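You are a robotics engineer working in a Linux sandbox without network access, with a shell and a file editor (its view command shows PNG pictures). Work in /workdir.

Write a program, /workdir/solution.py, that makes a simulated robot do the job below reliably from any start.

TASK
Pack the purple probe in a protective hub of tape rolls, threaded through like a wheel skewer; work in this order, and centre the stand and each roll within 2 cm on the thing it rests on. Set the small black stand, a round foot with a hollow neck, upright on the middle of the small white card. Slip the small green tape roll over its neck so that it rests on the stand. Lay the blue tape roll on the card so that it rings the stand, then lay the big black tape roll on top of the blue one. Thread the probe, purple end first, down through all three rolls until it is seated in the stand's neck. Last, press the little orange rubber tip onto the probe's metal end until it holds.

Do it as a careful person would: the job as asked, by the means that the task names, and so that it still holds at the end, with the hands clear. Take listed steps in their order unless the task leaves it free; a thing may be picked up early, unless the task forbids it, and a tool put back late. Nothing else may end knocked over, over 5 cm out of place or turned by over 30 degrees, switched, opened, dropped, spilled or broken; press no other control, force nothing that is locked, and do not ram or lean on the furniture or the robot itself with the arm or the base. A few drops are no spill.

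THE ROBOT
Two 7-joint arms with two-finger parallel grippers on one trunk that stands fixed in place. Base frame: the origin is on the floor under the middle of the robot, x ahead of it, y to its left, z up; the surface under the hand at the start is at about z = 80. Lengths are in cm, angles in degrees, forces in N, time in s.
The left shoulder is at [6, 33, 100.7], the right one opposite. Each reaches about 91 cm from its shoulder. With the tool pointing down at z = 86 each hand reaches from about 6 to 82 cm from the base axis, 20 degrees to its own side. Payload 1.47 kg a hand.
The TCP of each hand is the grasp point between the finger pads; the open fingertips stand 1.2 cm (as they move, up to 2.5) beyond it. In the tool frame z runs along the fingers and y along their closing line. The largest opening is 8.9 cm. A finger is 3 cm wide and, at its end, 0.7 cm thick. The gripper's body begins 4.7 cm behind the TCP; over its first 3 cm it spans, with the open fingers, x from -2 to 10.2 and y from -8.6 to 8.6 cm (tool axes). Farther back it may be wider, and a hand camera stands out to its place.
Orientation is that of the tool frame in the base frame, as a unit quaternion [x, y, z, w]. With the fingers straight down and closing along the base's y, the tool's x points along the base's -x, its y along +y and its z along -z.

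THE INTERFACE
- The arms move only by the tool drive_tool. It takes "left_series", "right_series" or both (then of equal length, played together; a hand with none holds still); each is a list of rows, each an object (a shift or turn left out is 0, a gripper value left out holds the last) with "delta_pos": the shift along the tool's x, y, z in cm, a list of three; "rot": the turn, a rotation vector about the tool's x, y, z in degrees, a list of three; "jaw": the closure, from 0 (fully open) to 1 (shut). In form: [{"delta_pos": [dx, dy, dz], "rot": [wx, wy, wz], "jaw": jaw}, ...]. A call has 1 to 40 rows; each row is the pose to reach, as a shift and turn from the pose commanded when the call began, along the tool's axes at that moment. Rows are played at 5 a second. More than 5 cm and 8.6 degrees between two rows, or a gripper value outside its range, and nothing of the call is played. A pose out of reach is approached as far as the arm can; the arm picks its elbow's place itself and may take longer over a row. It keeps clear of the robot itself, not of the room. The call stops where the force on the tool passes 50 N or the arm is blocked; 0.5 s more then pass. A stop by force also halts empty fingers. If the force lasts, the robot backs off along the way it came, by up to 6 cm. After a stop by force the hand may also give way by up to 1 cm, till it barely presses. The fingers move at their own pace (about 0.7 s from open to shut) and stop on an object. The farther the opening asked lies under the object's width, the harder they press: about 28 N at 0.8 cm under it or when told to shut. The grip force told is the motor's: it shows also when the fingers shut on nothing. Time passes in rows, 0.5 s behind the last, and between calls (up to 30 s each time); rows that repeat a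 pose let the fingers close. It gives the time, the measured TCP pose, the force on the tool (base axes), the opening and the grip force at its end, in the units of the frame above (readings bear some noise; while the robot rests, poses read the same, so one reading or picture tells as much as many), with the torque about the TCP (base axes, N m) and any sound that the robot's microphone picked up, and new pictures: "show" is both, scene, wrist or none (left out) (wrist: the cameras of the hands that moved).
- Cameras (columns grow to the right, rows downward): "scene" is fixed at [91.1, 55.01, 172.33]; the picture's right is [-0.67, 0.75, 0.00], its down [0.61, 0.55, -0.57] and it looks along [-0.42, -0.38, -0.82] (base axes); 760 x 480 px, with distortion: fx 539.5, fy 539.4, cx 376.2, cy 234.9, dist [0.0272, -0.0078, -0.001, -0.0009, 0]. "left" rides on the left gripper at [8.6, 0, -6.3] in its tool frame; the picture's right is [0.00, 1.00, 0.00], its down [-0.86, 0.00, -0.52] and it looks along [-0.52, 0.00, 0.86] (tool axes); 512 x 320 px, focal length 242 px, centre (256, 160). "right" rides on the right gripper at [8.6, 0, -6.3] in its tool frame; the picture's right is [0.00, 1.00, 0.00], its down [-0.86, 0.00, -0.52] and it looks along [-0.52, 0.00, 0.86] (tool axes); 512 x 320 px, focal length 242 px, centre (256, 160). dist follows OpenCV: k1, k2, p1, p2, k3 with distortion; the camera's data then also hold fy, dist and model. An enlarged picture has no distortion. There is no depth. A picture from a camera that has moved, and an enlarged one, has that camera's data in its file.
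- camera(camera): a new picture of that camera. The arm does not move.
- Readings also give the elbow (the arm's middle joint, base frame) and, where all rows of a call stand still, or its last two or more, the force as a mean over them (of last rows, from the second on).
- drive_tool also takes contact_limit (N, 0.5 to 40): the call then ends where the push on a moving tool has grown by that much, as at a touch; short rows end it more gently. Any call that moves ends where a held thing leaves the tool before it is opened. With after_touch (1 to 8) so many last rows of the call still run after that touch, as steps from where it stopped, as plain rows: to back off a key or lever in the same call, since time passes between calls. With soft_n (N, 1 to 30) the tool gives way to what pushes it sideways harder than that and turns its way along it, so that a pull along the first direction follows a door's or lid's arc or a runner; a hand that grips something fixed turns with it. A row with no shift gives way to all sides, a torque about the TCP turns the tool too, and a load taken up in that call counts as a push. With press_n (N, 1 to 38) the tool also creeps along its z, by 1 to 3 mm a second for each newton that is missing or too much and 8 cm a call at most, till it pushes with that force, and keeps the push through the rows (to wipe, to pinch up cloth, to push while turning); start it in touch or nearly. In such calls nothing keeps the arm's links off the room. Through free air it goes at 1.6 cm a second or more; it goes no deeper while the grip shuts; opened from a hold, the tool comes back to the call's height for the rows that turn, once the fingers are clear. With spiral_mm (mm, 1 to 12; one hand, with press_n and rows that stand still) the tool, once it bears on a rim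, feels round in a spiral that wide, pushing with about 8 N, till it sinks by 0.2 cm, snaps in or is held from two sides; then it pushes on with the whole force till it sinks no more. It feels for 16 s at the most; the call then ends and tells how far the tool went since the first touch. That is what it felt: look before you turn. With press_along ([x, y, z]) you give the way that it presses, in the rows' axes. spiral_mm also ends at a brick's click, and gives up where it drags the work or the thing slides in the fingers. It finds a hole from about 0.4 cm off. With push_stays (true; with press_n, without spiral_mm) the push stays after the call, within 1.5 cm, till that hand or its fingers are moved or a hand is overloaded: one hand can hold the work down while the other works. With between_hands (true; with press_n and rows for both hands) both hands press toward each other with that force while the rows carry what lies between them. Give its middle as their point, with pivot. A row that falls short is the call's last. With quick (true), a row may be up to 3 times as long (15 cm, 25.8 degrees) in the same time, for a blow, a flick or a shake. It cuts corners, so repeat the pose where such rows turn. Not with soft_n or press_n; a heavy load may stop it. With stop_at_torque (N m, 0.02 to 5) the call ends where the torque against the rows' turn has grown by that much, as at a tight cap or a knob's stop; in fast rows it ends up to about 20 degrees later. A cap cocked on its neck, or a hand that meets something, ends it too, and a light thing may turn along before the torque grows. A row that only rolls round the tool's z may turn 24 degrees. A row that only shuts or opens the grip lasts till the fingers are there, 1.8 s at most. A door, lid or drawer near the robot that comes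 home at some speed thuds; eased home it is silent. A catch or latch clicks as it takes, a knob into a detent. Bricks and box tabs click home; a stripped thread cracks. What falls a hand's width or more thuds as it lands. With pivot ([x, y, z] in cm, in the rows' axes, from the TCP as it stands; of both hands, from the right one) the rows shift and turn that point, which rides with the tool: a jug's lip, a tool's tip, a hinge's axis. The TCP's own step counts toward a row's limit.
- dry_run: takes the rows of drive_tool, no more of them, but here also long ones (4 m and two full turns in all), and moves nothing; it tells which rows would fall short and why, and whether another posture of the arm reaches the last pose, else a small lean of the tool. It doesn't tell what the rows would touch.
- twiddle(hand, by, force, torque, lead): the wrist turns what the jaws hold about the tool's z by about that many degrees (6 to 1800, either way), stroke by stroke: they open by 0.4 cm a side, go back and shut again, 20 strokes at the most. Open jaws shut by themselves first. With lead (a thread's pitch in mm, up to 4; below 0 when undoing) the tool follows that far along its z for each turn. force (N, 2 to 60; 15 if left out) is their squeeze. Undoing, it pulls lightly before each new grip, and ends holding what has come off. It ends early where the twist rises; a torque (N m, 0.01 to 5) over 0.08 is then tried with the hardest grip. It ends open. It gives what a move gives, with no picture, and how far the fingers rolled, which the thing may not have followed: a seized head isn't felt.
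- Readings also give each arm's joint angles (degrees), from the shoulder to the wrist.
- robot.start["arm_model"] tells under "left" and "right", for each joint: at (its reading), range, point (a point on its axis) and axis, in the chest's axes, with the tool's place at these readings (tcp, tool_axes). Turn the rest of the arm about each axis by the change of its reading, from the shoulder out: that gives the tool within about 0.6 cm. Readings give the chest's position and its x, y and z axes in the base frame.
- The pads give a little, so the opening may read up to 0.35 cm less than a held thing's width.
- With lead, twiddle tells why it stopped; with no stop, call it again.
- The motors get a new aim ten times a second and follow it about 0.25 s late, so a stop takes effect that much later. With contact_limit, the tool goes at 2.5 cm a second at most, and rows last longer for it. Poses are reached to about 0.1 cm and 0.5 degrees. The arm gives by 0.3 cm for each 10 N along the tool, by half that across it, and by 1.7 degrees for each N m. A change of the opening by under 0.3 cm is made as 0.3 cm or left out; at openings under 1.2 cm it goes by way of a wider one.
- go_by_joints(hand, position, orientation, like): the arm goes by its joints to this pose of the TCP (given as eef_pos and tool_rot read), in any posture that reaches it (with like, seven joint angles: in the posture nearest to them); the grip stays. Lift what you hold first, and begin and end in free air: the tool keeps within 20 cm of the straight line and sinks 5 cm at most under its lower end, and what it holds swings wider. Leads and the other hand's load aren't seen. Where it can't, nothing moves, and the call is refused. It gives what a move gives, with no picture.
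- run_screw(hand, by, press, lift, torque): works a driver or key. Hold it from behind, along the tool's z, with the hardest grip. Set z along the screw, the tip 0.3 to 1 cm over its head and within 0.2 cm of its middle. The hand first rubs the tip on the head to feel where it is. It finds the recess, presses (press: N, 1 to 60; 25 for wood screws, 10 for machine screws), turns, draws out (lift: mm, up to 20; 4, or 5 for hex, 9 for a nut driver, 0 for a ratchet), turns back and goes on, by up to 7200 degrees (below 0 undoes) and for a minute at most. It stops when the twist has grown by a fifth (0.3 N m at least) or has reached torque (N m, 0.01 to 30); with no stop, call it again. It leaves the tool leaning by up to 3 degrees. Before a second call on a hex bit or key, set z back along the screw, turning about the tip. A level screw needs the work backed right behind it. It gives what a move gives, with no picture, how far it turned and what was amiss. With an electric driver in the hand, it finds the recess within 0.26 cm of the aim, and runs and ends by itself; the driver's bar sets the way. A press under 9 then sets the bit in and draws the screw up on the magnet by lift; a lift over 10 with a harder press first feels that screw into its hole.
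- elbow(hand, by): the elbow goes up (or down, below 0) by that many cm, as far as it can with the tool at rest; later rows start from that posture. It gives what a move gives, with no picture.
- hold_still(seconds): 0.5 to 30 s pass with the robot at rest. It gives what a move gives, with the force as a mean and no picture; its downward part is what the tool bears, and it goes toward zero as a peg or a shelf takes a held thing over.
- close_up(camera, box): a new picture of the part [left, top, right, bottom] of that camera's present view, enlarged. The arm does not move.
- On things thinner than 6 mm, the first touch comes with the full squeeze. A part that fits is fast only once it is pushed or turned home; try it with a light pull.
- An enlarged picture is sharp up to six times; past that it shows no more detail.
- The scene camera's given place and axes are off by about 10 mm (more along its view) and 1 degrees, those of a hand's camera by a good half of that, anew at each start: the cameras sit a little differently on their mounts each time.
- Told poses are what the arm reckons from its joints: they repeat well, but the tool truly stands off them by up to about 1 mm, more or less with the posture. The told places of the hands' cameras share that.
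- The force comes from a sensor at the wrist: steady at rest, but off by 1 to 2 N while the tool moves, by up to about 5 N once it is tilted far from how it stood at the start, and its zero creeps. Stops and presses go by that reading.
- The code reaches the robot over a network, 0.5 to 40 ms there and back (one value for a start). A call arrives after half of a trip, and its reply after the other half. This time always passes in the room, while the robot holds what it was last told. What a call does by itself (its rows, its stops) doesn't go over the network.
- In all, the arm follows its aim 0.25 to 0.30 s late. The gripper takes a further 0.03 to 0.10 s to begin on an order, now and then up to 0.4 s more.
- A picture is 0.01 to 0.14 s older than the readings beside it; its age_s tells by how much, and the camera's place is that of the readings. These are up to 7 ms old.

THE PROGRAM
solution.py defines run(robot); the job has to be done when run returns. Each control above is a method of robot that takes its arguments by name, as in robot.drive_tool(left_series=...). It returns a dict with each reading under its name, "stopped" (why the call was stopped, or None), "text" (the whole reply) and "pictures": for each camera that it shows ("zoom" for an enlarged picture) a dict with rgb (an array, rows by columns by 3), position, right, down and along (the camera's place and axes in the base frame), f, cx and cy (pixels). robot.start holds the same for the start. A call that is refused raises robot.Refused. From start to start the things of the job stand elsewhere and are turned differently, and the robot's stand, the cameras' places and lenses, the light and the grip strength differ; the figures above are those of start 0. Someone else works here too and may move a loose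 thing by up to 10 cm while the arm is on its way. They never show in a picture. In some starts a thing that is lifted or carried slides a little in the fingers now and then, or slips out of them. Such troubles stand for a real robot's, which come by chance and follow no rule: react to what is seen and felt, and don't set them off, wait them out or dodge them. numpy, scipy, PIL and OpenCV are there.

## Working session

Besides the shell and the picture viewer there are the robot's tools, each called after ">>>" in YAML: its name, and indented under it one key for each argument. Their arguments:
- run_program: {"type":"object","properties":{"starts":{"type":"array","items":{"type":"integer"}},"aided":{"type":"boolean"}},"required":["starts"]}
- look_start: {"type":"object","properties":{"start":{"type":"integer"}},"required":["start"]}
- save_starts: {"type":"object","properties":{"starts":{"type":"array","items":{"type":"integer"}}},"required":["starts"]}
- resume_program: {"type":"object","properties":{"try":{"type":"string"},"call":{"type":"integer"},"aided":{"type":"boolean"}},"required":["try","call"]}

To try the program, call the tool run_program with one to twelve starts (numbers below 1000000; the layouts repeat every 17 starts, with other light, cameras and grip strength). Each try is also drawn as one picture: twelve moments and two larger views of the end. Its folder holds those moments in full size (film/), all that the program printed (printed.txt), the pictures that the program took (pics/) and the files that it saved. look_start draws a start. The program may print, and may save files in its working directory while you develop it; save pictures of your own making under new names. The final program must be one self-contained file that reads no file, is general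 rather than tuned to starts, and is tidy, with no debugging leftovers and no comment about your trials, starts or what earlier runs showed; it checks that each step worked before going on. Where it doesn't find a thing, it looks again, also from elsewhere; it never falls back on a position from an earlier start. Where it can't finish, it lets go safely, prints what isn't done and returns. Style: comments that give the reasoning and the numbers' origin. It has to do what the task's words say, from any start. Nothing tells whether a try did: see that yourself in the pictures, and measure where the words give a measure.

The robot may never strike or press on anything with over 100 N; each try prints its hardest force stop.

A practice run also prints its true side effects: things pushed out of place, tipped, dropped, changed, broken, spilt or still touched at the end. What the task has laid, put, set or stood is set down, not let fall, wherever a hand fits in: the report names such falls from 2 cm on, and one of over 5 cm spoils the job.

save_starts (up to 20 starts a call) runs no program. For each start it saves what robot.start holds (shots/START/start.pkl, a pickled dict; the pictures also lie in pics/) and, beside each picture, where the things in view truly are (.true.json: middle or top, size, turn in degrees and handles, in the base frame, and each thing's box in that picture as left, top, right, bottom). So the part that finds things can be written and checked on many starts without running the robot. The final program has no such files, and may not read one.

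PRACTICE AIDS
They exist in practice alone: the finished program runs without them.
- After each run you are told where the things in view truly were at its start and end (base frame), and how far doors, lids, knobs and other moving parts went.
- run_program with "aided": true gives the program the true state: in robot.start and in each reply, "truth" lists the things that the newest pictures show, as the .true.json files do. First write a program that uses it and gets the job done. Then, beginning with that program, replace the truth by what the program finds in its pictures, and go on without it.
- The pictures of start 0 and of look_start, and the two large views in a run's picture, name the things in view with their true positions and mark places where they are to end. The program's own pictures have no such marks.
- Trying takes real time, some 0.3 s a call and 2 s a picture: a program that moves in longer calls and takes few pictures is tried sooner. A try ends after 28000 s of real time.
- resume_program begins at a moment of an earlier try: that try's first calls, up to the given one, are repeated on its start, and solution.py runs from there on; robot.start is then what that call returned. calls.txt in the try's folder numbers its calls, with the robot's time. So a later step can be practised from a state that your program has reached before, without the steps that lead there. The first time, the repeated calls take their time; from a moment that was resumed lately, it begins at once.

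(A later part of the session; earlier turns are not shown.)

```bash
cd /workdir; cat dev/src/a_geometry.py dev/src/b_things.py dev/src/c_vision.py
```

```text
"""Pack the touch probe in a hub of tape rolls.

Every thing is found by fitting its outline to camera pictures. Each step of the job is a loop:
look, take the thing, look at it in the fingers, measure where it goes, set it down by feel, and
look whether it is there. Lengths are in cm, angles in degrees, forces in N.
"""
from contextlib import suppress
from itertools import chain, product

import cv2
import numpy as np
from scipy.optimize import least_squares
from scipy.spatial.transform import Rotation

# ---------------------------------------------------------------------------- geometry

X, _, UP = np.eye(3)
TOOL_DOWN = np.diag([-1.0, 1.0, -1.0])


def rot(vector):
    return cv2.Rodrigues(np.radians(np.asarray(vector, float)))[0]


def rotvec(R):
    return Rotation.from_matrix(R).as_rotvec(degrees=True)


def norm(v):
    return np.linalg.norm(v, axis=-1)


def unit(v):
    return v / np.maximum(norm(v), 1e-9)[..., None]


def wrap(angle):
    return (angle + 180) % 360 - 180


def heading(v):
    return np.degrees(np.arctan2(v[1], v[0]))


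def angle(a, b):
    return np.degrees(np.arctan2(norm(np.cross(a, b)), a @ b))


def swing(a, b):
    """The shortest turn that takes direction a to direction b."""
    return rot(unit(np.cross(a, b)) * angle(a, b))


def attitude(yaw, tilt=0.0):
    """Fingers down, then tilted about their closing line; above 0 the camera comes out on top."""
    return rot([0, 0, yaw]) @ TOOL_DOWN @ rot([0, tilt, 0])


def yaw_and_lean(R):
    """Split a tool orientation into attitude(yaw) and the rotation vector that follows it."""
    plumb = swing(R[:, 2], -UP) @ R
    return heading(plumb[:, 1]) - 90, rotvec(plumb.T @ R)


class Pose:
    """A place and an orientation. A thing's pose has its origin under it and z along its axis."""

    def __init__(self, p=(0, 0, 0), R=np.eye(3)):
        self.p, self.R = np.array(p, float), R

    def __matmul__(self, other):
        return Pose(self.to_world(other.p), self.R @ other.R)

    def __add__(self, shift):
        return Pose(self.p + shift, self.R)

    @property
    def axis(self):
        return self.R[:, 2]

    @property
    def inverse(self):
        return Pose(-self.p @ self.R, self.R.T)

    def along(self, distance):
        return self.p + distance * self.axis

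    def to_world(self, points):
        return points @ self.R.T + self.p

    def to_local(self, points):
        return (points - self.p) @ self.R


def laid_flat(pose, z):
    """The pose set upright on level z."""
    return Pose([*pose.p[:2], z], rot([0, 0, heading(pose.R[:, 0])]))


class Solid:
    """Boxes (two corners) and tubes about z (bottom, top, inner and outer radius) in one frame."""

    def __init__(self, boxes=(), tubes=()):
        self.boxes, self.tubes = [np.array(box, float) for box in boxes], tubes

    def distance(self, points):
        """How far each point lies outside; below 0 inside."""
        r, h = np.hypot(points[..., 0], points[..., 1]), points[..., 2]
        gaps = [np.maximum(low - points, points - high) for low, high in self.boxes]
        gaps += [np.stack([np.maximum(h0 - h, h - h1), np.maximum(r0 - r if r0 else -r1, r - r1)], -1)
                 for h0, h1, r0, r1 in self.tubes]
        return np.min([norm(np.maximum(g, 0)) + np.minimum(g.max(-1), 0) for g in gaps], axis=0)


def turned(profile, count=64):
    """Points on the circles of a turned part, from (height, radius) pairs."""
    a = np.linspace(0, 2 * np.pi, count, endpoint=False)
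    return np.vstack([np.c_[r * np.cos(a), r * np.sin(a), np.full(count, h)] for h, r in profile])


# ---------------------------------------------------------------------------- the things

# What stands out at an outline, from white-balanced red, green and blue. The glossy purple barrel
# darkens toward its edges, so its shade is a ratio.
SHADES = {
    "light": lambda r, g, b: (r + g + b) / 3,
    "dark": lambda r, g, b: -(r + g + b) / 3,
    "white": lambda r, g, b: 2 * np.min([r, g, b], axis=0) - np.max([r, g, b], axis=0),
    "core": lambda r, g, b: r,
    "hole": lambda r, g, b: -r,
    "green": lambda r, g, b: g - (r + b) / 2,
    "blue": lambda r, g, b: b - r,
    "purple": lambda r, g, b: 50 * np.tanh(6 * (np.minimum(r, b) - g) / (r + g + b + 30)),
    "bare": lambda r, g, b: -SHADES["purple"](r, g, b),
    "orange": lambda r, g, b: r - b,
}

# Hues that mark a thing from afar, as ratios, so that they hold in any brightness.
HUES = {
    "purple": lambda r, g, b: np.minimum(r, b) > 1.25 * g + 4,
    "orange": lambda r, g, b: (r > 1.35 * g + 4) & (g > 1.25 * b),
    "green": lambda r, g, b: g > 1.15 * np.maximum(r, b) + 3,
    "blue": lambda r, g, b: (b > 1.5 * r + 4) & (g > r),
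    "cardboard": lambda r, g, b: (r > g) & (r < 1.35 * g) & (g > 1.15 * b + 3),
    "red": lambda r, g, b: (r > 2 * g + 10) & (g < 1.25 * b + 5),
}


BARREL = 9.2  # length of the probe's purple part


class Outline:
    """The convex hull of some points of a thing, as it appears in a picture.

    That shade is higher inside it; with the shade None it may be lighter or darker than what is
    around it. Below the height `root` it merges with the next part and shows no edge. An outline
    that is often faint has a `weight` under 1.
    """

    def __init__(self, points, shade, root=-1.0, weight=1.0):
        self.points, self.shade, self.root, self.weight = points, shade, root, weight


class Grip:
    """A way to take a thing: the pads meet it `height` up its axis and `offset` beside it, where it
    is `width` thick. The fingers come at it opened to `opening`, at one of the `tilts` from its axis.
    A `makeshift` grip only serves to move the thing out of a tight place."""

    def __init__(self, height, width, opening, offset=0.0, tilts=(0,), makeshift=False):
        self.height, self.width, self.opening = height, width, opening
        self.offset, self.tilts, self.makeshift = offset, tilts, makeshift


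class Thing:
    """A thing's shape, and where it is.

    It is picked out from afar by its `hue` or by its `rings`, circles on its top, each of which is
    (radius, shade, weight).
    """

    def __init__(self, name, solid, outlines, rings=(), hue=None, grips=()):
        self.name, self.solid, self.outlines = name, solid, outlines
        self.rings, self.hue, self.grips = rings, hue, grips
        self.points = np.vstack([outline.points for outline in outlines])
        self.height = self.points[:, 2].max()
        self.radius = norm(self.points[:, :2]).max()
        self.skin = turned([(h, r) for h0, h1, _, r in solid.tubes
                            for h in np.linspace(h0, h1, int(h1 - h0) + 2)], 20) if solid.tubes else None
        self.pose = None  # None while its place is not known
        self.last_place = None

    def middle(self, pose=None):
        return (pose or self.pose).along(self.height / 2)

    def top(self):
        return self.pose.along(self.height)

    def about(self, middle, axis):
        return Pose(middle - self.height / 2 * axis, swing(UP, axis))

    def lose(self, pose=None):
        """Give up its pose, but keep where to begin the search."""
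        if pose or self.pose:
            self.last_place, self.pose = self.middle(pose), None


def tape_roll(name, height, bore, radius, shade, *grips):
    core = bore + 0.31
    outlines = [Outline(turned([(height, bore)]), "hole"), Outline(turned([(height, core)]), "core"),
                Outline(turned([(0, radius), (height, radius)]), shade)]
    # Only the want of blue outside its core tells the black roll from the blue one.
    tape = [(radius, shade, 1), (core, shade, -1)] if shade else [(core, "blue", 1)]
    return Thing(name, Solid(tubes=[(0, height, bore, radius)]), outlines,
                 [(bore, "hole", 1), (core, "core", 1)] + tape, shade or "cardboard", grips)


def make_things():
    """The sizes were measured on the parts; the card is a 5 x 3 inch index card."""
    corners = np.array([[x, y, 0.1] for x in (-6.36, 6.36) for y in (-3.82, 3.82)])
    card = Thing("card", Solid(boxes=[[(-6.35, -3.81, 0), (6.35, 3.81, 0.1)]]), [Outline(corners, "light")])
    # The stand may be near the turntable or at arm's length, so the hand may lean in to it.
    stand = Thing("stand", Solid(tubes=[(0, 1.0, 0, 3.4), (1.0, 5.5, 1.0, 1.35)]),
                  [Outline(turned([(5.5, 0.99)]), "dark"),
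                   Outline(turned([(1.4, 1.34), (5.42, 1.34), (5.5, 1.26)]), None, root=1.5, weight=0.7),
                   Outline(turned([(0, 3.39), (1.03, 3.39)]), None, weight=0.5)],
                  [(1.0, "dark", 1)],
                  grips=[Grip(4.0, 2.7, 5.5, tilts=(0, -15, -25, -35)), Grip(4.0, 2.7, 5.5, tilts=(65,))])
    # A roll that has fallen may lean on the hub or stand on its rim, and is then taken aslant.
    aslant = dict(tilts=(20, -20, 45, -45), makeshift=True)
    # The second grip takes the green roll by what stands out over the blue one.
    green = tape_roll("green roll", 1.9, 1.72, 3.1, "green", Grip(1.65, 6.2, 8.9),
                      Grip(2.6, 6.2, 7.6, makeshift=True), Grip(1.9, 6.2, 8.9, **aslant))
    # The big rolls are wider than the hand opens and are taken by the wall. The blue one is held
    # by its upper 0.7 cm only, since the inner finger can go no lower than the green roll's top.
    blue = tape_roll("blue roll", 2.5, 3.79, 5.6, "blue",
                     Grip(2.95, 2.05, 4.0, offset=4.55), Grip(2.6, 2.05, 4.0, offset=4.55, **aslant))
    black = tape_roll("black roll", 4.8, 3.78, 5.75, None,
                      Grip(3.45, 2.2, 4.2, offset=4.6), Grip(4.4, 2.2, 4.2, offset=4.6, **aslant))
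    # The probe is held high on its barrel, which keeps the fingers over the rolls once it is seated,
    # and nearly crosswise: at a tilt of 49 the camera would see it end on.
    probe = Thing("probe", Solid(tubes=[(0, BARREL, 0, 0.8), (BARREL, 11.8, 0, 0.5), (11.8, 12.8, 0, 0.4)]),
                  [Outline(turned([(0, 0.72), (0.08, 0.795), (BARREL - 0.15, 0.795), (BARREL, 0.65)]), "purple"),
                   Outline(turned([(BARREL, 0.5)]), "bare", weight=0.5),
                   Outline(turned([(BARREL, 0.5), (11.75, 0.5), (12.68, 0.4), (12.8, 0.28)]), None,
                           root=BARREL + 0.1, weight=0.4)],
                  hue="purple",
                  grips=[Grip(8.1, 1.6, 4.0, tilts=(72, 65))]
                  + [Grip(height, width, width + 2.2, tilts=(90, 57, 123, -57, -123), makeshift=True)
                     for height, width in ((7.5, 1.6), (11.0, 1.0), (2.5, 1.6))])
    dome = [(1.38 + 0.78 * np.sin(a), 0.1 + 0.7 * np.cos(a)) for a in np.linspace(0, np.pi / 2, 10)]
    tip = Thing("rubber tip", Solid(tubes=[(0, 1.6, 0, 0.8), (1.6, 2.15, 0, 0.3)]),
                [Outline(turned([(0, 0.78), (0.09, 0.8)] + dome), "orange")], hue="orange",
                grips=[Grip(1.45, 1.55, 3.5, tilts=(0, -15, -25)), Grip(0.8, 1.55, 3.5, tilts=(65, 57)),
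                       Grip(0.8, 1.55, 3.5, tilts=(90, -90, 115, -115, -65), makeshift=True)])
    return card, stand, green, blue, black, probe, tip


# What is built onto the bench, measured from the point of the bench top under the red stop knob:
# the knob, its control box, the turntable with its frame and test piece, the meter, the weights,
# the sample bars, and whatever stands farther back.
KNOB_HEIGHT = 8.6
FIXTURES = [
    (Solid(tubes=[(0, 9.6, 0, 2.2)],
           boxes=[[(-7.8, -3.4, 0), (9.2, 21.6, 6.0)], [(-3, 3, 0), (9.2, 21.6, 7.2)],
                  [(3.7, -35, 0), (20, -15, 1.5)], [(7.5, -31, 0), (18, -19, 17)],
                  [(-8.3, -69.5, 0), (7, -48.9, 6.0)], [(-5.5, -68, 0), (7, -50, 7.2)],
                  [(-8, -98, 0), (-2.5, -74.5, 7.5)], [(-7, 27.5, 0), (18, 62, 4.5)],
                  [(18, -120, 0), (60, 80, 40)]]), Pose()),
    (Solid(tubes=[(9.8, 12, 0, 11.2)]), Pose([11.1, -24.9, 0])),
]
BENCH_FRONT = 36  # how far the bench's front edge is before the knob
FREE_SPOTS = np.array([(x, y, 0.0) for x in range(-31, -10, 3) for y in range(-78, 22, 3)])  # on its open part


# ---------------------------------------------------------------------------- seeing


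def white_balance(rgb):
    """Gains that make the picture's commonest hue, the grey of bench and floor, neutral."""
    pixels = rgb.reshape(-1, 3).astype(np.float32)
    pixels = pixels[(pixels.min(1) > 25) & (pixels.max(1) < 200)]
    return 1 / np.median(pixels / pixels.mean(1, keepdims=True), axis=0)


class Camera:
    """A pinhole camera, whose frame has the picture's right, down and along as axes.

    `blockers` are the solids that may hide things from it, each with its pose.
    """

    def __init__(self, pose, picture, blockers=()):
        self.pose, self.blockers = pose, blockers
        self.focal = picture["f"]
        self.centre = np.array([picture["cx"], picture["cy"]]) - 0.5
        self.size = np.array(picture["rgb"].shape[1::-1])

    def project(self, points):
        local = self.pose.to_local(points)
        return self.centre + self.focal * local[..., :2] / np.maximum(local[..., 2:], 0.5)

    def scale(self, points):
        """Pixels per cm at these points."""
        return self.focal / np.maximum(self.pose.to_local(points)[..., 2], 0.5)

    def rays(self, pixels):
        flat = (pixels - self.centre) / self.focal
        return np.concatenate([flat, np.ones_like(flat[..., :1])], -1) @ self.pose.R.T

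    def on_level(self, pixels, z):
        rays = self.rays(pixels)
        return self.pose.p + rays * (z - self.pose.p[2]) / np.minimum(rays[..., 2:], -1e-3)

    def shows(self, points, thing, pose, alone=False):
        """Which of these points of a thing at that pose lie in the picture with nothing in front;
        `alone` leaves all other things out."""
        pixels = self.project(points)
        steps = np.geomspace(0.1, 0.8 * norm(self.pose.p - points[0]), 60)[:, None]
        sight = points[:, None] + unit(self.pose.p - points)[:, None] * steps
        shown = np.all((pixels > 3) & (pixels < self.size - 4), axis=-1)
        shown &= thing.solid.distance(pose.to_local(sight)).min(1) > -0.06
        for solid, place in self.blockers:
            if solid is not thing.solid and not alone:
                shown &= solid.distance(place.to_local(sight)).min(1) > 0.03
        return shown


def told_pose(picture):
    axes = np.column_stack([picture[name] for name in ("right", "down", "along")])
    return Pose(picture["position"], Rotation.from_matrix(axes).as_matrix())


class View(Camera):
    """A picture with its camera; `mount` is where the camera truly is, seen from its told pose."""

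    def __init__(self, picture, gains, mount=Pose(), blockers=()):
        self.told = told_pose(picture)
        super().__init__(self.told @ mount, picture, blockers)
        self.rgb = picture["rgb"].astype(np.float32) * gains
        self.shades = {}

    def shade(self, name):
        """That shade over the whole picture, and the grain of its slope."""
        if name not in self.shades:
            image = cv2.GaussianBlur(SHADES[name](*cv2.split(self.rgb)), (0, 0), 0.8)
            self.shades[name] = image, 0.15 + 1.5 * np.median(np.abs(np.diff(image)))
        return self.shades[name]


def sample(image, pixels):
    return cv2.remap(image, pixels.astype(np.float32), None, cv2.INTER_LINEAR,
                     borderMode=cv2.BORDER_REPLICATE)


def trace(view, points, count=72):
    """Places spread evenly round the hull of the points as seen, and its outward normals."""
    hull = points[cv2.convexHull(view.project(points).astype(np.float32), returnPoints=False)[:, 0]]
    hull = np.vstack([hull, hull[:1]])
    steps = np.diff(view.project(hull), axis=0)
    run = np.r_[0, np.cumsum(norm(steps))]
    at = (np.arange(count) + 0.5) * run[-1] / count
    side = np.clip(np.searchsorted(run, at) - 1, 0, max(len(steps) - 1, 0))
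    places = np.column_stack([np.interp(at, run, coordinate) for coordinate in hull.T])
    return places, unit(steps[side])[:, ::-1] * [1, -1]


def find_edges(thing, pose, view, reach):
    """Look up to `reach` to both sides of the thing's outlines for the steepest edge.

    Gives, for each place that is in view: the place, the normal of the plane through the camera
    and the edge, the pixels per cm there, how far the edge stands out of the grain (0 to 1), and
    the outline's weight.
    """
    found = []
    for outline in thing.outlines:
        places, normals = trace(view, pose.to_world(outline.points))
        shown = view.shows(places, thing, pose) & (pose.to_local(places)[:, 2] > outline.root)
        if not shown.any():
            continue
        places, normals = places[shown], normals[shown]
        image, grain = view.shade(outline.shade or "light")
        pixels, scale, tangents = view.project(places), view.scale(places), normals[:, ::-1] * [1, -1]
        step = np.maximum(reach * scale / 14, 0.25)
        offsets = np.arange(-15, 16) * step[:, None]
        lines = pixels[:, None] + offsets[..., None] * normals[:, None]
        profile = np.mean([sample(image, lines + k * tangents[:, None]) for k in (-1.5, 0, 1.5)], axis=0)
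        fall = (profile[:, :-2] - profile[:, 2:]) / np.minimum(2 * step, 2)[:, None]
        fall = np.maximum(fall, 0) if outline.shade else np.abs(fall)
        peak = np.argmax(fall * np.hanning(41)[6:-6], axis=1)[:, None]
        near = np.abs(np.arange(29) - peak) * step[:, None] <= np.maximum(step, 1.5)[:, None]
        height = np.take_along_axis(fall, peak, 1)
        crest = np.maximum(fall - 0.5 * height, 0) * near + 1e-9
        edge = pixels + normals * ((crest * offsets[:, 1:-1]).sum(1) / crest.sum(1))[:, None]
        planes = unit(np.cross(view.rays(edge), view.rays(edge + tangents)))
        clear = np.clip(height[:, 0] / grain / 2 - 0.75, 0, 1)
        found.append((places, planes, scale, clear, np.full(len(places), outline.weight)))
    return [np.concatenate(part) for part in zip(*found)] or [np.zeros((0, 3))] * 2 + [np.zeros(0)] * 3


def fit(thing, seed, views, slack, reach=0.6, axes=np.eye(3)):
    """Move the thing from the seed pose till its outlines lie on the edges in the views.

    `slack` tells how far the seed may be off: three shifts and three turns about `axes`. Gives the
    pose, and the share of the outline in view that has an edge on it.
    """
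    basis = np.kron(np.eye(2), axes) * np.r_[slack[:3], np.radians(slack[3:])]
    pivot, change, pose = thing.middle(seed), np.zeros(6), seed
    for width in np.geomspace(reach, 0.1, 6):
        edges = [find_edges(thing, pose, view, width) for view in views]
        places, planes, scale, clear, weight = (np.concatenate(part) for part in zip(*edges))
        if len(places) < 15 * len(views):
            return seed, 0.0
        eyes = np.concatenate([np.tile(view.pose.p, (len(e[0]), 1)) for view, e in zip(views, edges)])
        misses = np.sum(planes * (places - eyes), axis=1)
        slopes = np.c_[planes, np.cross(places - thing.middle(pose), planes)] @ basis
        misses -= slopes @ change
        tolerance = np.maximum(0.3 * width, 0.8 / scale)
        # Neighbouring places err together, so each counts as if it were 0.4 mm and a pixel off.
        trust = weight * clear / (0.04 ** 2 + 1 / scale ** 2)
        for _ in range(4):
            weights = trust / (1 + ((misses + slopes @ change) / tolerance) ** 2) ** 2
            change = -np.linalg.solve(slopes.T * weights @ slopes + np.eye(6), slopes.T * weights @ misses)
        motion = basis @ change
        turn = rot(np.degrees(motion[3:]))
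        pose = Pose(pivot + motion[:3] + turn @ (seed.p - pivot), turn @ seed.R)
    on_edge = np.abs(misses + slopes @ change) < np.maximum(0.06, 1 / scale)
    if norm(change) > 4:
        return seed, 0.0
    return pose, float(np.average(clear * on_edge, weights=weight))


def agreement(thing, pose, views):
    """The mean share over views from several places; the arm's errors shift each by some 0.1 cm."""
    return np.mean([fit(thing, pose, [view], [0.1, 0.1, 0.1, 0.3, 0.3, 0.3], 0.3)[1] for view in views])
```

```bash
cd /workdir; cat dev/src/d_spot.py dev/src/e_arm.py
```

```text
def level_grid(low, high, z, cell):
    xs, ys = np.meshgrid(np.arange(low[0], high[0], cell), np.arange(low[1], high[1], cell))
    return np.dstack([xs, ys, np.full_like(xs, z)])


def from_above(view, shade, grid):
    """A shade redrawn on a level grid, with grain 0 and no slope where the picture doesn't reach."""
    pixels = view.project(grid)
    inside = np.all((pixels > 0) & (pixels < view.size - 1), axis=-1)
    if not inside.any():
        return np.zeros(inside.shape, np.float32), inside
    spacing = norm(grid[0, 1] - grid[0, 0]) * np.median(view.scale(grid[inside]))
    return sample(cv2.GaussianBlur(view.shade(shade)[0], (0, 0), 0.35 * spacing), pixels), inside


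def downhill(image, floor):
    """Where the image falls off to, as x and y of a vector that is near 1 long if it is steep."""
    slopes = -np.array(np.gradient(image))[::-1]
    return slopes / (np.hypot(*slopes) + floor)


def ring_seeds(thing, view, low, high, z):
    """Upright poses on level z where the picture slopes the way of the thing's rings, best first."""
    cell, score = 0.2, 0
    grid = level_grid(low - thing.radius, high + thing.radius, z + thing.height, cell)
    for radius, shade, weight in thing.rings:
        image, inside = from_above(view, shade, grid)
        down_x, down_y = downhill(image, 1.5) * inside
        reach = int(radius / cell) + 2
        dy, dx = np.mgrid[-reach:reach + 1, -reach:reach + 1]
        band = np.maximum(1 - np.abs(np.hypot(dx, dy) - radius / cell), 0)
        band /= band.sum() * np.maximum(np.hypot(dx, dy), 1)
        score += weight * (cv2.filter2D(down_x, -1, band * dx) + cv2.filter2D(down_y, -1, band * dy))
    peaks = (score == cv2.dilate(score, np.ones((11, 11)))) & (score > 0.25)
    seeds = [Pose(top - thing.height * UP) for top in grid[peaks][np.argsort(-score[peaks])[:60]]]
    return [seed for seed in seeds if view.shows(seed.to_world(thing.outlines[0].points), thing, seed).mean() > 0.4]


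def outline_seeds(thing, view, place):
    """Poses of any tilt within 10 cm of the place that suit the picture's slopes, best first.

    Each attitude is drawn once and slid over the picture, which amounts to a turn about the camera.
    """
    span, found = int(10 * view.scale(place)), []
    slopes = {shade: np.pad(downhill(cv2.GaussianBlur(view.shade(shade or "light")[0], (0, 0), 1.5), 0.5),
                            ((0, 0), (span, span), (span, span)))
              for shade in (outline.shade for outline in thing.outlines)}
    for axis, rise in product(fan((0, 1), (20, 6), (40, 12), (60, 16), (80, 18), (112, 18)), (-1, 1.5, 4)):
        pose, falls = thing.about(place + rise * UP, axis), []
        for outline in thing.outlines:
            places, normals = trace(view, pose.to_world(outline.points), 24)
            shown = view.shows(places, thing, pose, alone=True) & (pose.to_local(places)[:, 2] > outline.root)
            for (u, v), normal in zip(view.project(places[shown]).round().astype(int), normals[shown]):
                down_x, down_y = slopes[outline.shade][:, v:v + 2 * span:2, u:u + 2 * span:2]
                fall = float(normal[0]) * down_x + float(normal[1]) * down_y
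                falls.append(fall if outline.shade else np.abs(fall) - 0.3)
        if falls:
            score = np.sum(falls, axis=0) / np.sqrt(len(falls))
            slide = 2 * np.array(np.unravel_index(score.argmax(), score.shape))[::-1] - span
            pixel = view.project(thing.middle(pose))
            turn = swing(view.rays(pixel), view.rays(pixel + slide))
            found.append((score.max(), Pose(view.pose.p, turn) @ (pose + -view.pose.p)))
    return [pose for _, pose in sorted(found, key=lambda item: -item[0])]


def patches(view, hue, z, least, most):
    """Patches of that hue with an area between the bounds, as points on level z, largest first."""
    mask = HUES[hue](*cv2.split(cv2.GaussianBlur(view.rgb, (0, 0), 0.8))).astype(np.uint8)
    count, labels = cv2.connectedComponents(cv2.morphologyEx(mask, cv2.MORPH_CLOSE, np.ones((3, 3))))
    found = []
    for label in np.flatnonzero(np.bincount(labels.ravel(), minlength=count)[1:] > 12) + 1:
        points = view.on_level(np.argwhere(labels == label)[:, ::-1], z)
        area = np.sum(view.scale(points) ** -2.0)
        if least < area < most:
            found.append((area, points))
    return [points for _, points in sorted(found, key=lambda item: -item[0])]


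def coloured(thing, view, z):
    """Patches of the thing's hue, from a tenth of its size as seen from the side to five times that."""
    side = 2 * thing.radius * thing.height
    return patches(view, thing.hue, z + thing.radius, 0.1 * side, 5 * side)


def probe_seeds(probe, view, z):
    """The probe lying along each purple patch, either way round, with its barrel on the patch."""
    seeds = []
    for points in coloured(probe, view, z):
        middle = points.mean(0)
        line = np.linalg.svd(points - middle, full_matrices=False)[2][0]
        for axis in (line, -line):
            ends = np.percentile((points - middle) @ axis, [0.5, 99.5])
            seeds.append(probe.about(middle + (ends.mean() + (probe.height - BARREL) / 2) * axis, axis))
    return seeds


def fan(*cones):
    """Directions spread round cones about the upright, each given as (tilt, count)."""
    return [rot([0, 0, 360 * k / count]) @ rot([0, tilt, 0]) @ UP for tilt, count in cones for k in range(count)]


def meeting_point(views, bundles, guess):
    """Where the views' bundles of rays meet; the guess decides what they leave open."""
    across = [np.eye(3) - np.outer(ray, ray) for ray in (unit(rays.mean(0)) for rays in bundles)]
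    return np.linalg.solve(sum(across) + 0.002 * np.eye(3),
                           sum(a @ view.pose.p for a, view in zip(across, views)) + 0.002 * guess)


def common_line(bundles):
    """The direction of a rod: each bundle of rays spans a plane that holds it."""
    planes = [np.linalg.svd(rays, full_matrices=False)[2][2] for rays in bundles]
    return np.linalg.svd(np.array(planes))[2][2]


def card_seeds(view, low, high, z):
    """White rectangles of the card's size. The higher cuts part it from the floor behind it."""
    cell = 0.2
    grid = level_grid(low - 8, high + 8, z, cell)
    image, inside = from_above(view, "white", grid)
    seeds = []
    for cut in np.linspace(*np.percentile(image[inside], [20, 99.8]), 7)[2:-1] if inside.any() else []:
        white = (inside & (image > cut)).astype(np.uint8)
        for contour in cv2.findContours(white, cv2.RETR_EXTERNAL, cv2.CHAIN_APPROX_NONE)[0]:
            middle, (length, width), turn = cv2.minAreaRect(contour)
            if length < width:
                length, width, turn = width, length, turn + 90
            if abs(length * cell - 12.7) < 1.2 and abs(width * cell - 7.6) < 1.2:
                seeds.append(Pose(grid[0, 0] + cell * np.r_[middle, 0], rot([0, 0, turn])))
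    return seeds


# ---------------------------------------------------------------------------- the arms

OPEN = 8.9  # the largest opening


class Setback(Exception):
    """An attempt came to nothing; a fresh look may put it right."""


class NoRoom(Setback):
    """No hand gets at a place."""


def finger_reach(width):
    """How far the fingertips stand beyond the TCP; the linkage draws them back as it opens."""
    return np.interp(width, [1.8, 2.7, 4.4, 6.2, 7.6, OPEN], [2.5, 2.47, 2.37, 2.05, 1.7, 1.22])


def finger_boxes(width):
    """Pad, rib, link and knuckle of both fingers, in the tool frame."""
    y, z = width / 2, finger_reach(width)
    parts = [(y + 0.7, z - 0.8, z), (y + 1.3, z - 4.3, z - 0.8), (y + 3, z - 6.3, z - 3.8),
             (min(y + 5.3, 8.8), -10, z - 6.3)]
    return [[(-1.5, min(side * y, side * back), z0), (1.5, max(side * y, side * back), z1)]
            for back, z0, z1 in parts for side in (1, -1)]


# Palm, motor housing, cable box and camera, in the tool frame.
BODY_BOXES = [[(-2.4, -5.3, -8), (2.4, 5.3, -4.7)], [(-4, -5.3, -24), (4, 5.3, -8)],
              [(-5.8, -1.5, -12.8), (-3.3, 1.5, -8.2)], [(2, -2.5, -10), (11.2, 2.5, -5)]]


def hand_skin(width):
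    """Points about 1.5 cm apart on the surface of the hand."""
    skin = []
    for low, high in np.array(finger_boxes(width) + BODY_BOXES):
        lines = [np.linspace(a, b, int((b - a) // 1.8) + 2) for a, b in zip(low, high)]
        grid = np.stack(np.meshgrid(*lines), -1).reshape(-1, 3)
        skin.append(grid[np.any((grid == low) | (grid == high), axis=1)])
    return np.vstack(skin)


def between(start, goal, step, long_way=False):
    """Poses along a straight line, at most `step` and 7 degrees apart (a row allows 5 and 8.6)."""
    (yaw, lean), (goal_yaw, goal_lean) = yaw_and_lean(start.R), yaw_and_lean(goal.R)
    turn = wrap(goal_yaw - yaw)
    turn -= 360 * np.sign(turn) * long_way
    count = int(max(norm(goal.p - start.p) / step, np.hypot(turn, norm(goal_lean - lean)) / 7)) + 1
    return [Pose(start.p + t * (goal.p - start.p), attitude(yaw + t * turn) @ rot(lean + t * (goal_lean - lean)))
            for t in np.arange(1, count + 1) / count]


class Arm:
    """One arm with its gripper and its camera."""

    def __init__(self, job, name):
        self.job, self.name, self.side = job, name, 1 if name == "left" else -1
        start = job.robot.start
        model, chest = start["arm_model"][name], np.array(start["chest position"])
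        self.model_angles, self.limits = np.array(model["at"]), np.array(model["range"])
        self.model_points, self.model_axes = np.array(model["point"]) + chest, unit(np.array(model["axis"]))
        self.model_tool = Pose(model["tcp"] + chest, Rotation.from_matrix(np.transpose(model["tool_axes"])).as_matrix())
        self.lens = start["pictures"][name]
        self.gains = white_balance(self.lens["rgb"])
        self.camera_seat = self.pose.inverse @ told_pose(self.lens)
        self.mount = Pose()
        self.load = None  # the thing in the fingers
        self.grip = None  # how it was taken
        self.in_hand = None  # its pose in the tool frame

    def reading(self, name):
        return np.array(self.job.reply[f"{self.name}_{name}"], float)

    @property
    def pose(self):
        return Pose(self.reading("eef_pos"), Rotation.from_quat(self.reading("tool_rot")).as_matrix())

    @property
    def carried(self):
        return self.pose @ self.in_hand

    @property
    def width(self):
        return float(self.reading("width"))

    # -- kinematics

    def forward(self, joints):
        """The tool's pose at these joint angles, and its motion per radian of each joint."""
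        carried, points, axes = Pose(), [], []
        for point, axis, change in zip(self.model_points, self.model_axes, joints - self.model_angles):
            points.append(carried.to_world(point))
            axes.append(carried.R @ axis)
            turn = rot(axis * change)
            carried = carried @ Pose(point - turn @ point, turn)
        tool = carried @ self.model_tool
        return tool, np.c_[np.cross(axes, tool.p - np.array(points)), 20 * np.array(axes)].T

    def solve(self, pose, joints, free=range(7)):
        """The joint angles that reach the pose by the least change from these, or None.

        With all joints free this is how the arm itself follows rows.
        """
        joints, free = np.array(joints, float), list(free)
        for _ in range(25):
            tool, slopes = self.forward(joints)
            miss = np.r_[pose.p - tool.p, 20 * cv2.Rodrigues(pose.R @ tool.R.T)[0].ravel()]
            if norm(miss) < 0.15:
                return joints
            slopes = slopes[:, free]
            change = np.degrees(np.linalg.solve(slopes.T @ slopes + np.eye(len(free)), slopes.T @ miss))
            joints[free] += change * min(1, 25 / np.abs(change).max())
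        return None

    def posture(self, pose):
        """The joint angles that reach the pose with the elbow up (third joint at 0), or None."""
        bearing = heading(pose.along(-25) - self.model_points[0])
        roll = self.side * (yaw_and_lean(pose.R)[0] - bearing) - 180
        joints = self.solve(pose, [-self.side * bearing, 0, 0, 100, 0, 80, roll], free=[0, 1, 3, 4, 5, 6])
        return None if joints is None else wrap(joints)

    def strain(self, joints):
        """0 for an easy posture. It grows as the arm swings across the trunk, as the elbow straightens
        or folds tight, as the wrist straightens, and toward the ends of the joints' ranges."""
        if joints is None or np.any(np.abs(joints - self.limits.mean(1)) > np.diff(self.limits)[:, 0] / 2 - 3):
            return np.inf
        excess = [(joints[0] - 65) / 12, (55 - joints[3]) / 15, (joints[3] - 145) / 20, (abs(joints[4]) - 100) / 40,
                  (35 - joints[5]) / 25, (joints[5] - 150) / 15, (abs(joints[6]) - 125) / 25]
        return float(np.sum(np.maximum(excess, 0) ** 2))

    def follow(self, path):
        """The joint angles in which these rows would end, or None if the arm can't keep to them.
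        Within 12 degrees of straight, the wrist might flip over to its other, cramped side."""
        joints = self.reading("joint angles")
        least_bend = 12 if joints[5] > 12 else -np.inf
        for pose in path:
            joints = self.solve(pose, joints)
            if self.strain(joints) == np.inf or joints[5] < least_bend:
                return None
        return joints

    # -- moving

    def drive(self, path, **options):
        """Play these poses as rows. Tells whether that went through without a stop.

        The arm takes 0.7 s to come to rest and a picture may be 0.14 s old, while a call waits only
        0.5 s; so the last row is held for two more.
        """
        path = path + path[-1:] * 2
        for first in range(0, len(path), 40):
            base = self.pose.inverse
            rows = [{"delta_pos": (base @ pose).p.tolist(), "rot": rotvec((base @ pose).R).tolist()}
                    for pose in path[first:first + 40]]
            self.job.reply = self.job.robot.drive_tool(**{f"{self.name}_series": rows}, **options)
            self.check_load()
            if self.job.reply["stopped"]:
                return False
        return True

    def line(self, goal, step=1.5, **options):
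        return self.drive(between(self.pose, goal, step), **options)

    def feel(self, goal, force):
        """Creep toward the goal till something pushes back that hard. Tells whether it did."""
        return not self.line(goal, step=0.25, contact_limit=force)

    def line_up(self, goal):
        """A move lands only to 0.1 cm but is read to 0.01, so mend one that lands wide."""
        self.line(goal)
        for _ in range(3):
            miss = goal.p - self.pose.p
            if norm(miss[:2]) > 0.06:
                self.line(self.pose + 0.6 * miss)

    def by_joints(self, goal, like=None):
        """Tells whether the robot found a way, to the posture nearest `like` or else to any."""
        with suppress(self.job.robot.Refused):
            self.job.reply = self.job.robot.go_by_joints(
                hand=self.name, position=goal.p.tolist(), orientation=Rotation.from_matrix(goal.R).as_quat().tolist(),
                **({} if like is None else {"like": like.tolist()}))
            self.check_load()
            return True
        return False

    def swing_to(self, goal):
        """Go into the posture with the elbow up. If the robot finds no way there, the hand first
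        goes up high, with the forearm level and the wrist straight, in steps that leave it no choice."""
        joints, now = self.posture(goal), self.reading("joint angles")
        if not self.by_joints(goal, joints):
            for via in np.linspace(now, [now[0], -15, 0, 110, now[4], 15, now[6]], 5)[1:]:
                pose = self.forward(via)[0]
                if pose.p[2] > self.job.table + 22:
                    self.by_joints(pose, via)
            if not (self.by_joints(goal, joints) or self.by_joints(goal)):
                raise Setback(f"the {self.name} arm finds no way")

    def jaw(self, width):
        rows = [{"jaw": float(np.clip(1 - width / OPEN, 0, 1))}] * 2
        self.job.reply = self.job.robot.drive_tool(**{f"{self.name}_series": rows})

    def check_load(self):
        """Fingers that are told to shut close up as soon as their load is gone."""
        if self.load and self.width < 0.6 * self.grip.width:
            thing, self.load = self.load, None
            thing.lose(self.carried)
            self.jaw(self.grip.opening)
            raise Setback(f"the {thing.name} slipped out of the fingers")

    # -- seeing

    def own_blockers(self, tool):
        fingers = [(Solid(boxes=finger_boxes(self.width)), tool)]
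        return fingers + ([(self.load.solid, tool @ self.in_hand)] if self.load else [])

    def camera(self, tool):
        """The hand's camera as it would be with the tool at that pose."""
        return Camera(tool @ self.camera_seat @ self.mount, self.lens, self.own_blockers(tool) + self.job.solids())

    def aimed_at(self, point, R, distance, off_axis=25.0):
        """The tool pose that puts the point that far from the camera, and that many degrees from
        the fingers' direction. The picture's middle is at 31, and the fingers begin at 39."""
        return Pose(point - R @ (self.camera_seat.p + distance * rot([0, -off_axis, 0]) @ UP), R)

    def snap(self, points=None):
        """A picture, enlarged around these points if any are given."""
        camera, robot = self.camera(self.pose), self.job.robot
        zoom = 1
        if points is not None:
            pixels = np.clip(camera.project(points), 0, camera.size)
            low, high = pixels.min(0), pixels.max(0)
            margin = 0.7 * camera.scale(points.mean(0))
            zoom = min(6, (camera.size / (high - low + 2 * margin)).min())
        if zoom < 1.2:
            picture = robot.camera(camera=self.name)["pictures"][self.name]
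        else:
            size = camera.size / zoom
            corner = np.clip((low + high - size) / 2, 0, camera.size - size)
            box = np.r_[corner, corner + size].round().astype(int).tolist()
            picture = robot.close_up(camera=self.name, box=box)["pictures"]["zoom"]
        return View(picture, self.gains, self.mount, camera.blockers)
```

```bash
cd /workdir; cat dev/src/f_cell.py
```

```text
# ---------------------------------------------------------------------------- the work cell

# How far a first guess may be off (three shifts, three turns) for a thing that rests flat on a
# known level, and for one that may lie anyhow.
RESTING = [1.5, 1.5, 0.02, 0.05, 0.05, 6]
LOOSE = [1.5, 1.5, 1.5, 12, 12, 12]
SEEN, CLEAR = 0.6, 0.75  # shares of an outline that must lie on edges; chance gives about a third
BENCH_LOW, BENCH_HIGH = np.array([28.0, -70.0]), np.array([84.0, 70.0])  # what the hands can reach
MARGIN = 1.5  # room kept to everything on the way


class Stuck(Exception):
    """The job can't go on."""


class Cell:
    """What is known of the bench, and the looking and moving that rest on it."""

    def __init__(self, robot):
        self.robot, self.reply = robot, robot.start
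        self.things = make_things()
        self.card, self.stand, self.green, self.blue, self.black, self.probe, self.tip = self.things
        self.arms = self.left, self.right = Arm(self, "left"), Arm(self, "right")
        self.table = 80.0  # as told; the first camera calibration measures it
        self.knob, self.fixtures = None, []

    # -- room

    def solids(self, skip=()):
        held = [arm.load for arm in self.arms]
        return self.fixtures + [(thing.solid, thing.pose) for thing in self.things
                                if thing.pose and thing not in held and thing not in skip]

    def room(self, points, skip=()):
        """The least distance of these points from the fixtures and the things; the card lies flat."""
        points = points[points[:, 2] < max(self.table + 20, points[:, 2].min() + 3)]
        return min([solid.distance(pose.to_local(points)).min()
                    for solid, pose in self.solids((self.card, *skip))], default=np.inf)

    def skin(self, arm):
        skin = hand_skin(arm.width)
        return np.vstack([skin, arm.in_hand.to_world(arm.load.skin)]) if arm.load else skin

    def route(self, arm, goal):
        """Rows that go up, across and down, no higher than needed; None if the arm has no such way.

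        Going across, an empty hand stays over anything that may be loose on the bench, and a load
        over the flat things. Near its ends the way may be as tight as the ends are; but it goes
        across with less than the full margin only for a short hop, or from under an overhang.
        """
        start, skin = arm.pose, self.skin(arm)
        floor = self.table + (3.0 if arm.load else 7.0)
        margin = MARGIN + (2.5 if arm.load and arm.grip.makeshift else 0)
        ends = [(end.p, self.room(end.to_world(skin))) for end in (start, goal)]

        def roomy(poses, least):
            for pose in poses:
                needed = min([margin] + [room - 0.1 + 0.1 * norm(pose.p - p) for p, room in ends])
                if self.room(pose.to_world(skin)) < max(needed, least):
                    return False
            return True

        short = norm(goal.p - start.p) < 6 and norm(rotvec(start.R.T @ goal.R)) < 20
        heights = min(start.p[2], goal.p[2]) + np.array([0, 1, 2, 3, 4.5, 6, 8, 10, 13, 16, 20])
        for least, height, long_way in product([0.1] if short else [margin, 0.1], heights, (False, True)):
            over_start, over_goal = (end + max(height - end.p[2], 0) * UP for end in (start, goal))
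            up = between(start, over_start, 2) if height > start.p[2] else []
            across = between(over_start, over_goal, 2.5, long_way)
            down = between(over_goal, goal, 2) if height > goal.p[2] else []
            high = short or all(pose.to_world(skin)[:, 2].min() >= floor for pose in across[:-1])
            if (high and roomy([over_start, *across], least) and roomy(up + down, -np.inf)
                    and arm.follow(up + across + down) is not None):
                return up + across + down
        return None

    def park(self, arm):
        """Take the hand out to its own side, beside the bench's front edge."""
        rest = Pose([30, 48 * arm.side, 108], attitude(110 * arm.side))
        if norm(arm.pose.p - rest.p) > 2:
            self.rise(arm)
            arm.swing_to(rest)

    def rise(self, arm):
        """Up to where a move by the joints, which may sag 5 cm, stays clear of everything."""
        here = arm.pose
        if here.p[2] < self.table + 24:
            clear = Pose([min(here.p[0], 55), here.p[1], self.table + 26], here.R)
            arm.drive(self.route(arm, clear) or between(here, clear, 2))

    def travel(self, arm, goal):
        """Bring the hand to a pose in free air."""
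        other = self.arms[arm is self.left]
        if other.side * (other.pose.p[1] - goal.p[1]) < 60:
            self.park(other)
        path = self.route(arm, goal)
        # On long ways the elbow drifts round; an empty hand doesn't let it go past 70 degrees.
        if path is None or (not arm.load and abs(arm.follow(path)[2]) > 70):
            self.rise(arm)
            height = max(goal.p[2], self.table + 26)
            arm.swing_to(Pose([min(goal.p[0], 58), goal.p[1], height], goal.R))
            path = self.route(arm, goal)
        if path is None or not arm.drive(path) or norm(arm.pose.p - goal.p) > 1:
            raise Setback(f"the {arm.name} hand did not get where it should")

    def visit(self, arm, goal):
        """Travel with an empty hand, and tell whether it got there: the arm shuns its own trunk."""
        with suppress(Setback):
            self.travel(arm, goal)
            return True
        return False

    # -- finding things

    def confirm(self, arm, thing, seed, needed=SEEN):
        """Measure the thing in a close picture if it is about where the seed says."""
        views = [arm.snap(seed.to_world(thing.points))]
        pose, share = fit(thing, seed, views, RESTING)
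        # Rims that lie 0.35 cm apart may be taken for each other, so a poor fit is begun anew nearby.
        for shift in fan((90, 6)) if share < 0.85 else []:
            found = fit(thing, seed + 0.4 * shift, views, RESTING)
            pose, share = found if found[1] > share + 0.03 else (pose, share)
        found = fit(thing, seed, views, LOOSE)
        pose, share = found if found[1] > share + 0.12 else (pose, share)
        if share > SEEN:
            thing.last_place = thing.middle(pose)  # worth a look from all sides, if this one won't do
        if share > needed:
            thing.pose = pose
        return share > needed

    def guesses(self, thing, view):
        """Poses in which a wide picture may show the thing resting on the bench."""
        if thing is self.card:
            seeds = card_seeds(view, BENCH_LOW, BENCH_HIGH, self.table)
        elif thing is self.probe:
            seeds = probe_seeds(thing, view, self.table)
        elif thing is self.tip:
            seeds = [laid_flat(Pose(points.mean(0)), self.table) for points in coloured(thing, view, self.table)]
        else:
            seeds = ring_seeds(thing, view, BENCH_LOW, BENCH_HIGH, self.table)
        return [seed for seed in seeds if self.on_bench(thing.middle(seed))][:8]

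    def on_bench(self, point, inset=-5):
        """Whether the point is over the open bench top, within reach, and that far behind the front
        edge; a first guess at a thing near that edge may fall 5 cm before it."""
        under = np.r_[point[:2], self.table + 1]
        return (np.all((point[:2] > BENCH_LOW) & (point[:2] < BENCH_HIGH))
                and point[0] > self.knob[0] - BENCH_FRONT + inset
                and all(solid.distance(pose.to_local(under)) > 0 for solid, pose in self.fixtures))

    def spot(self, arm, thing, view):
        """Pick the thing out of a wide picture, and confirm it; one picture has to be a clear one."""
        found = sorted((fit(thing, seed, [view], RESTING) for seed in self.guesses(thing, view)), key=lambda f: -f[1])
        return any(self.confirm(arm, thing, pose, CLEAR) for pose, share in found[:3] if share > 0.3)

    def look(self, arm, thing):
        """Measure the thing from where the hand is: where it was, or else anywhere in view."""
        return bool(thing.pose and self.confirm(arm, thing, thing.pose)) or self.spot(arm, thing, arm.snap())

    def lookouts(self, near=None):
        """Move a hand from one high view of the bench to the next, and yield it at each."""
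        places = [(62, 22), (62, -22), (46, 0), (48, 42), (48, -42)]
        if near is not None:
            places = [np.clip(near[:2], (42, -50), (64, 50))] + sorted(places, key=lambda p: norm(p - near[:2]))
        for yaw, tilt, distance in ((180, 31, 38), (90, 15, 34), (270, 15, 34)):
            for x, y in places:
                arm = self.left if y >= 0 else self.right
                pose = arm.aimed_at(np.array([x, y, self.table]), attitude(yaw, tilt), distance, off_axis=31)
                if arm.strain(arm.posture(pose)) < 4 and self.visit(arm, pose):
                    yield arm

    def views_around(self, place):
        """Look at a place from above and from the sides that the arm gets to, yielding it each time."""
        arm = self.left if place[1] >= 0 else self.right
        facing, skin = rot([0, 0, heading(arm.model_points[0] - place)]), hand_skin(arm.width)
        for side in fan((0, 1), (30, 4)):
            poses = [arm.aimed_at(place, swing(UP, facing @ side) @ attitude(yaw, 31), 34, off_axis=31)
                     for yaw in range(0, 360, 30)]
            cost, pose = min(((arm.strain(arm.posture(pose)) + norm(rotvec(arm.pose.R.T @ pose.R)) / 200, pose)
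                              for pose in poses if self.room(pose.to_world(skin)) > 3),
                             key=lambda option: option[0], default=(np.inf, None))
            if cost < 6 and self.visit(arm, pose):
                yield arm

    def examine(self, thing, place):
        """Find how the thing lies near that place, be it tilted or on top of others."""
        views, bundles, seeds = [], [], []
        for arm in self.views_around(place):
            view = arm.snap()
            if thing.rings:
                views.append(view)
                seeds += outline_seeds(thing, view, place)[:4]
                continue
            patch = min(coloured(thing, view, place[2]), key=lambda p: norm(p.mean(0) - place), default=None)
            if patch is not None and norm(patch.mean(0) - place) < 10:
                views.append(arm.snap(patch.mean(0) + 0.7 * thing.height * np.array(fan((90, 4)))))
                bundles.append(unit(patch - view.pose.p))
        if bundles and thing is self.probe:
            middle, line = meeting_point(views, bundles, place), common_line(bundles)
            seeds = [thing.about(middle + shift * axis, axis) for axis in (line, -line) for shift in (-1, 0.5, 2)]
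            seeds += probe_seeds(thing, views[0], self.table)
        elif bundles:
            middle = meeting_point(views, bundles, place)
            seeds = [thing.about(middle, axis) for axis in fan((0, 1), (45, 6), (90, 10), (135, 6))]

        def rank(found):
            """From above, the tip looks the same upside down and sunk 0.5 cm into the bench."""
            pose, share = found
            return max(self.table - 0.2 - pose.to_world(thing.points)[:, 2].min(), 0) - share

        rough = sorted((fit(thing, seed, views, LOOSE, reach=1.2) for seed in seeds), key=rank)
        poses = [fit(thing, pose, views, LOOSE)[0] for pose, _ in rough[:4] if self.on_bench(thing.middle(pose))]
        pose, share = min(((pose, agreement(thing, pose, views)) for pose in poses), key=rank, default=(None, 0))
        if share > SEEN:
            thing.pose = self.settled(thing, pose)
        return share > SEEN

    def settled(self, thing, pose):
        """A pose that is nearly flat on the bench, standing or lying, made exactly so. A roll has
        two like faces; its top is the one that looks up, or else toward the robot."""
        middle, axis = thing.middle(pose), pose.axis
        if thing in (self.green, self.blue, self.black) and axis @ (UP - 0.1 * X) < 0:
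            axis = -axis
        flat, level = (UP, thing.height / 2) if axis[2] > 0.7 else (unit(axis * [1, 1, 0]), thing.radius)
        if angle(axis, flat) < 4 and abs(middle[2] - self.table - level) < 0.5:
            middle, axis = np.r_[middle[:2], self.table + level], flat
        return thing.about(middle, axis)

    def search(self, thing):
        """Look all over the bench for a thing whose place isn't known, first where it was lost."""
        tried = []
        for arm in self.lookouts(thing.last_place):
            view = arm.snap()
            # One picture doesn't tell how the tip lies, nor whether the probe is propped up.
            if thing not in (self.probe, self.tip) and self.spot(arm, thing, view):
                return
            places = [patch.mean(0) for patch in coloured(thing, view, self.table)] if thing.hue else []
            if thing.last_place is not None and thing is not self.card:
                places = sorted(places, key=lambda place: norm(place - thing.last_place)) + [thing.last_place]
            for place in (np.r_[place[:2], self.table + 2] for place in places):
                if self.on_bench(place) and all(norm(place - other) > 4 for other in tried):
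                    tried.append(place)
                    if self.examine(thing, place):
                        return
        raise Stuck(f"the {thing.name} is nowhere to be seen")

    def find_fixtures(self, arm):
        """Place the bench's fixtures by the stop knob, the only red disc 3 cm across, if it is in view."""
        for points in patches(arm.snap(), "red", self.table + KNOB_HEIGHT, 6, 14):
            middle = points.mean(0)
            if norm(points - middle).max() < 2.4 and np.all(middle[:2] < BENCH_HIGH + 5):
                self.knob = middle - KNOB_HEIGHT * UP
                self.fixtures = [(solid, pose + self.knob) for solid, pose in FIXTURES]
                return True
        return False

    def survey(self):
        """Calibrate both cameras, and find the fixtures and every thing.

        The fixtures come first, roughly, since the plates of the sample bars are as big as the card.
        """
        if not any(map(self.find_fixtures, chain(self.arms, self.lookouts()))):
            raise Stuck("the bench's fixtures could not be placed")
        if not any(self.look(arm, self.card) for arm in self.arms):
            self.search(self.card)
        # An arm's own errors grow as it stretches, so the nearer one measures the bench's level.
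        near, far = self.arms if self.card.pose.p[1] > 0 else self.arms[::-1]
        self.calibrate(near, table_slack=0.05)
        self.calibrate(far, table_slack=0.005)
        placed = False
        for arm in self.lookouts():
            placed = placed or self.find_fixtures(arm)
            view = arm.snap()
            missing = [thing for thing in self.things if not (thing.pose or self.spot(arm, thing, view))]
            if placed and not missing:
                return

    # -- calibrating

    def card_edges(self, arm):
        """The card's edges in a picture, whatever the error of the camera's told pose."""
        view, slack = arm.snap(), [1, 1, 1, 2, 2, 2]
        for seed in [self.card.pose] + card_seeds(view, BENCH_LOW, BENCH_HIGH, self.table):
            pose, share = fit(self.card, fit(self.card, seed, [view], slack, reach=1.5)[0], [view], slack)
            if share > SEEN and self.on_bench(pose.p):
                if norm(pose.p - self.card.pose.p) > 3:
                    self.card.pose = laid_flat(pose, self.table)
                places, planes, _, clear, _ = find_edges(self.card, pose, view, 0.15)
                true = (np.abs(np.sum(planes * (places - view.pose.p), axis=1)) < 0.06) & (clear > 0.9)
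                return view.told, pose.to_local(places[true]), planes[true] @ view.pose.R
        return None

    def calibrate(self, arm, table_slack):
        """Find how the camera truly sits on the hand: so that it sees one card from every side.

        Turns about the upright give its place across the tool, tilts its place along the tool,
        and two heights part its direction from its place. The fingertips stay 9 cm up.
        """
        for tolerance in (0.06, 0.1, 0.15):
            self.card.pose = laid_flat(self.card.pose, self.table)
            middle, sightings = self.card.pose.p, []
            away = middle - arm.model_points[0]
            # Beyond 58 cm from the shoulder the hand leans in, which gains 0.6 cm a degree.
            lean = rot(unit(np.cross(away, UP)) * np.clip((norm(away[:2]) - 58) / 0.6, 0, 28))
            for turn, tilt, height in ((-100, 0, 24), (-100, 25, 14), (-100, 0, 10), (0, 0, 10), (100, 0, 10),
                                       (100, 25, 14), (100, 0, 24)):
                R = lean @ attitude(heading(away) + 180 + arm.side * turn, tilt)
                pose = Pose(middle - R[:, 2] * height / lean[2, 2], R)
                if arm.strain(arm.posture(pose)) < 4 and self.visit(arm, pose):
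                    sightings.append(self.card_edges(arm))
            sightings = [sighting for sighting in sightings if sighting]

            def unpack(x):
                return Pose(x[:3], rot(x[3:6])), Pose(self.card.pose.p + x[6:9], rot([0, 0, x[9]]) @ self.card.pose.R)

            def misses(x):
                mount, card = unpack(x)
                return np.concatenate([np.sum(planes * (told @ mount).to_local(card.to_world(places)), axis=1)
                                       for told, places, planes in sightings])

            # The mount is off by some 0.6 cm and 0.6 degrees. A picture's 70 places share the arm's
            # error of 0.05 cm, so each weighs a quarter. Larger misses mean that the card was moved.
            if len(sightings) >= 4:
                x = least_squares(lambda x: np.r_[misses(x) / 0.2, x[:6] / 0.6, x[8] / table_slack], np.zeros(10)).x
                if misses(x).std() < tolerance:
                    arm.mount, self.card.pose = unpack(x)
                    self.table = self.card.pose.p[2]
                    return
            self.card.lose()
            self.search(self.card)
        raise Stuck(f"the {arm.name} camera could not be calibrated")
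```

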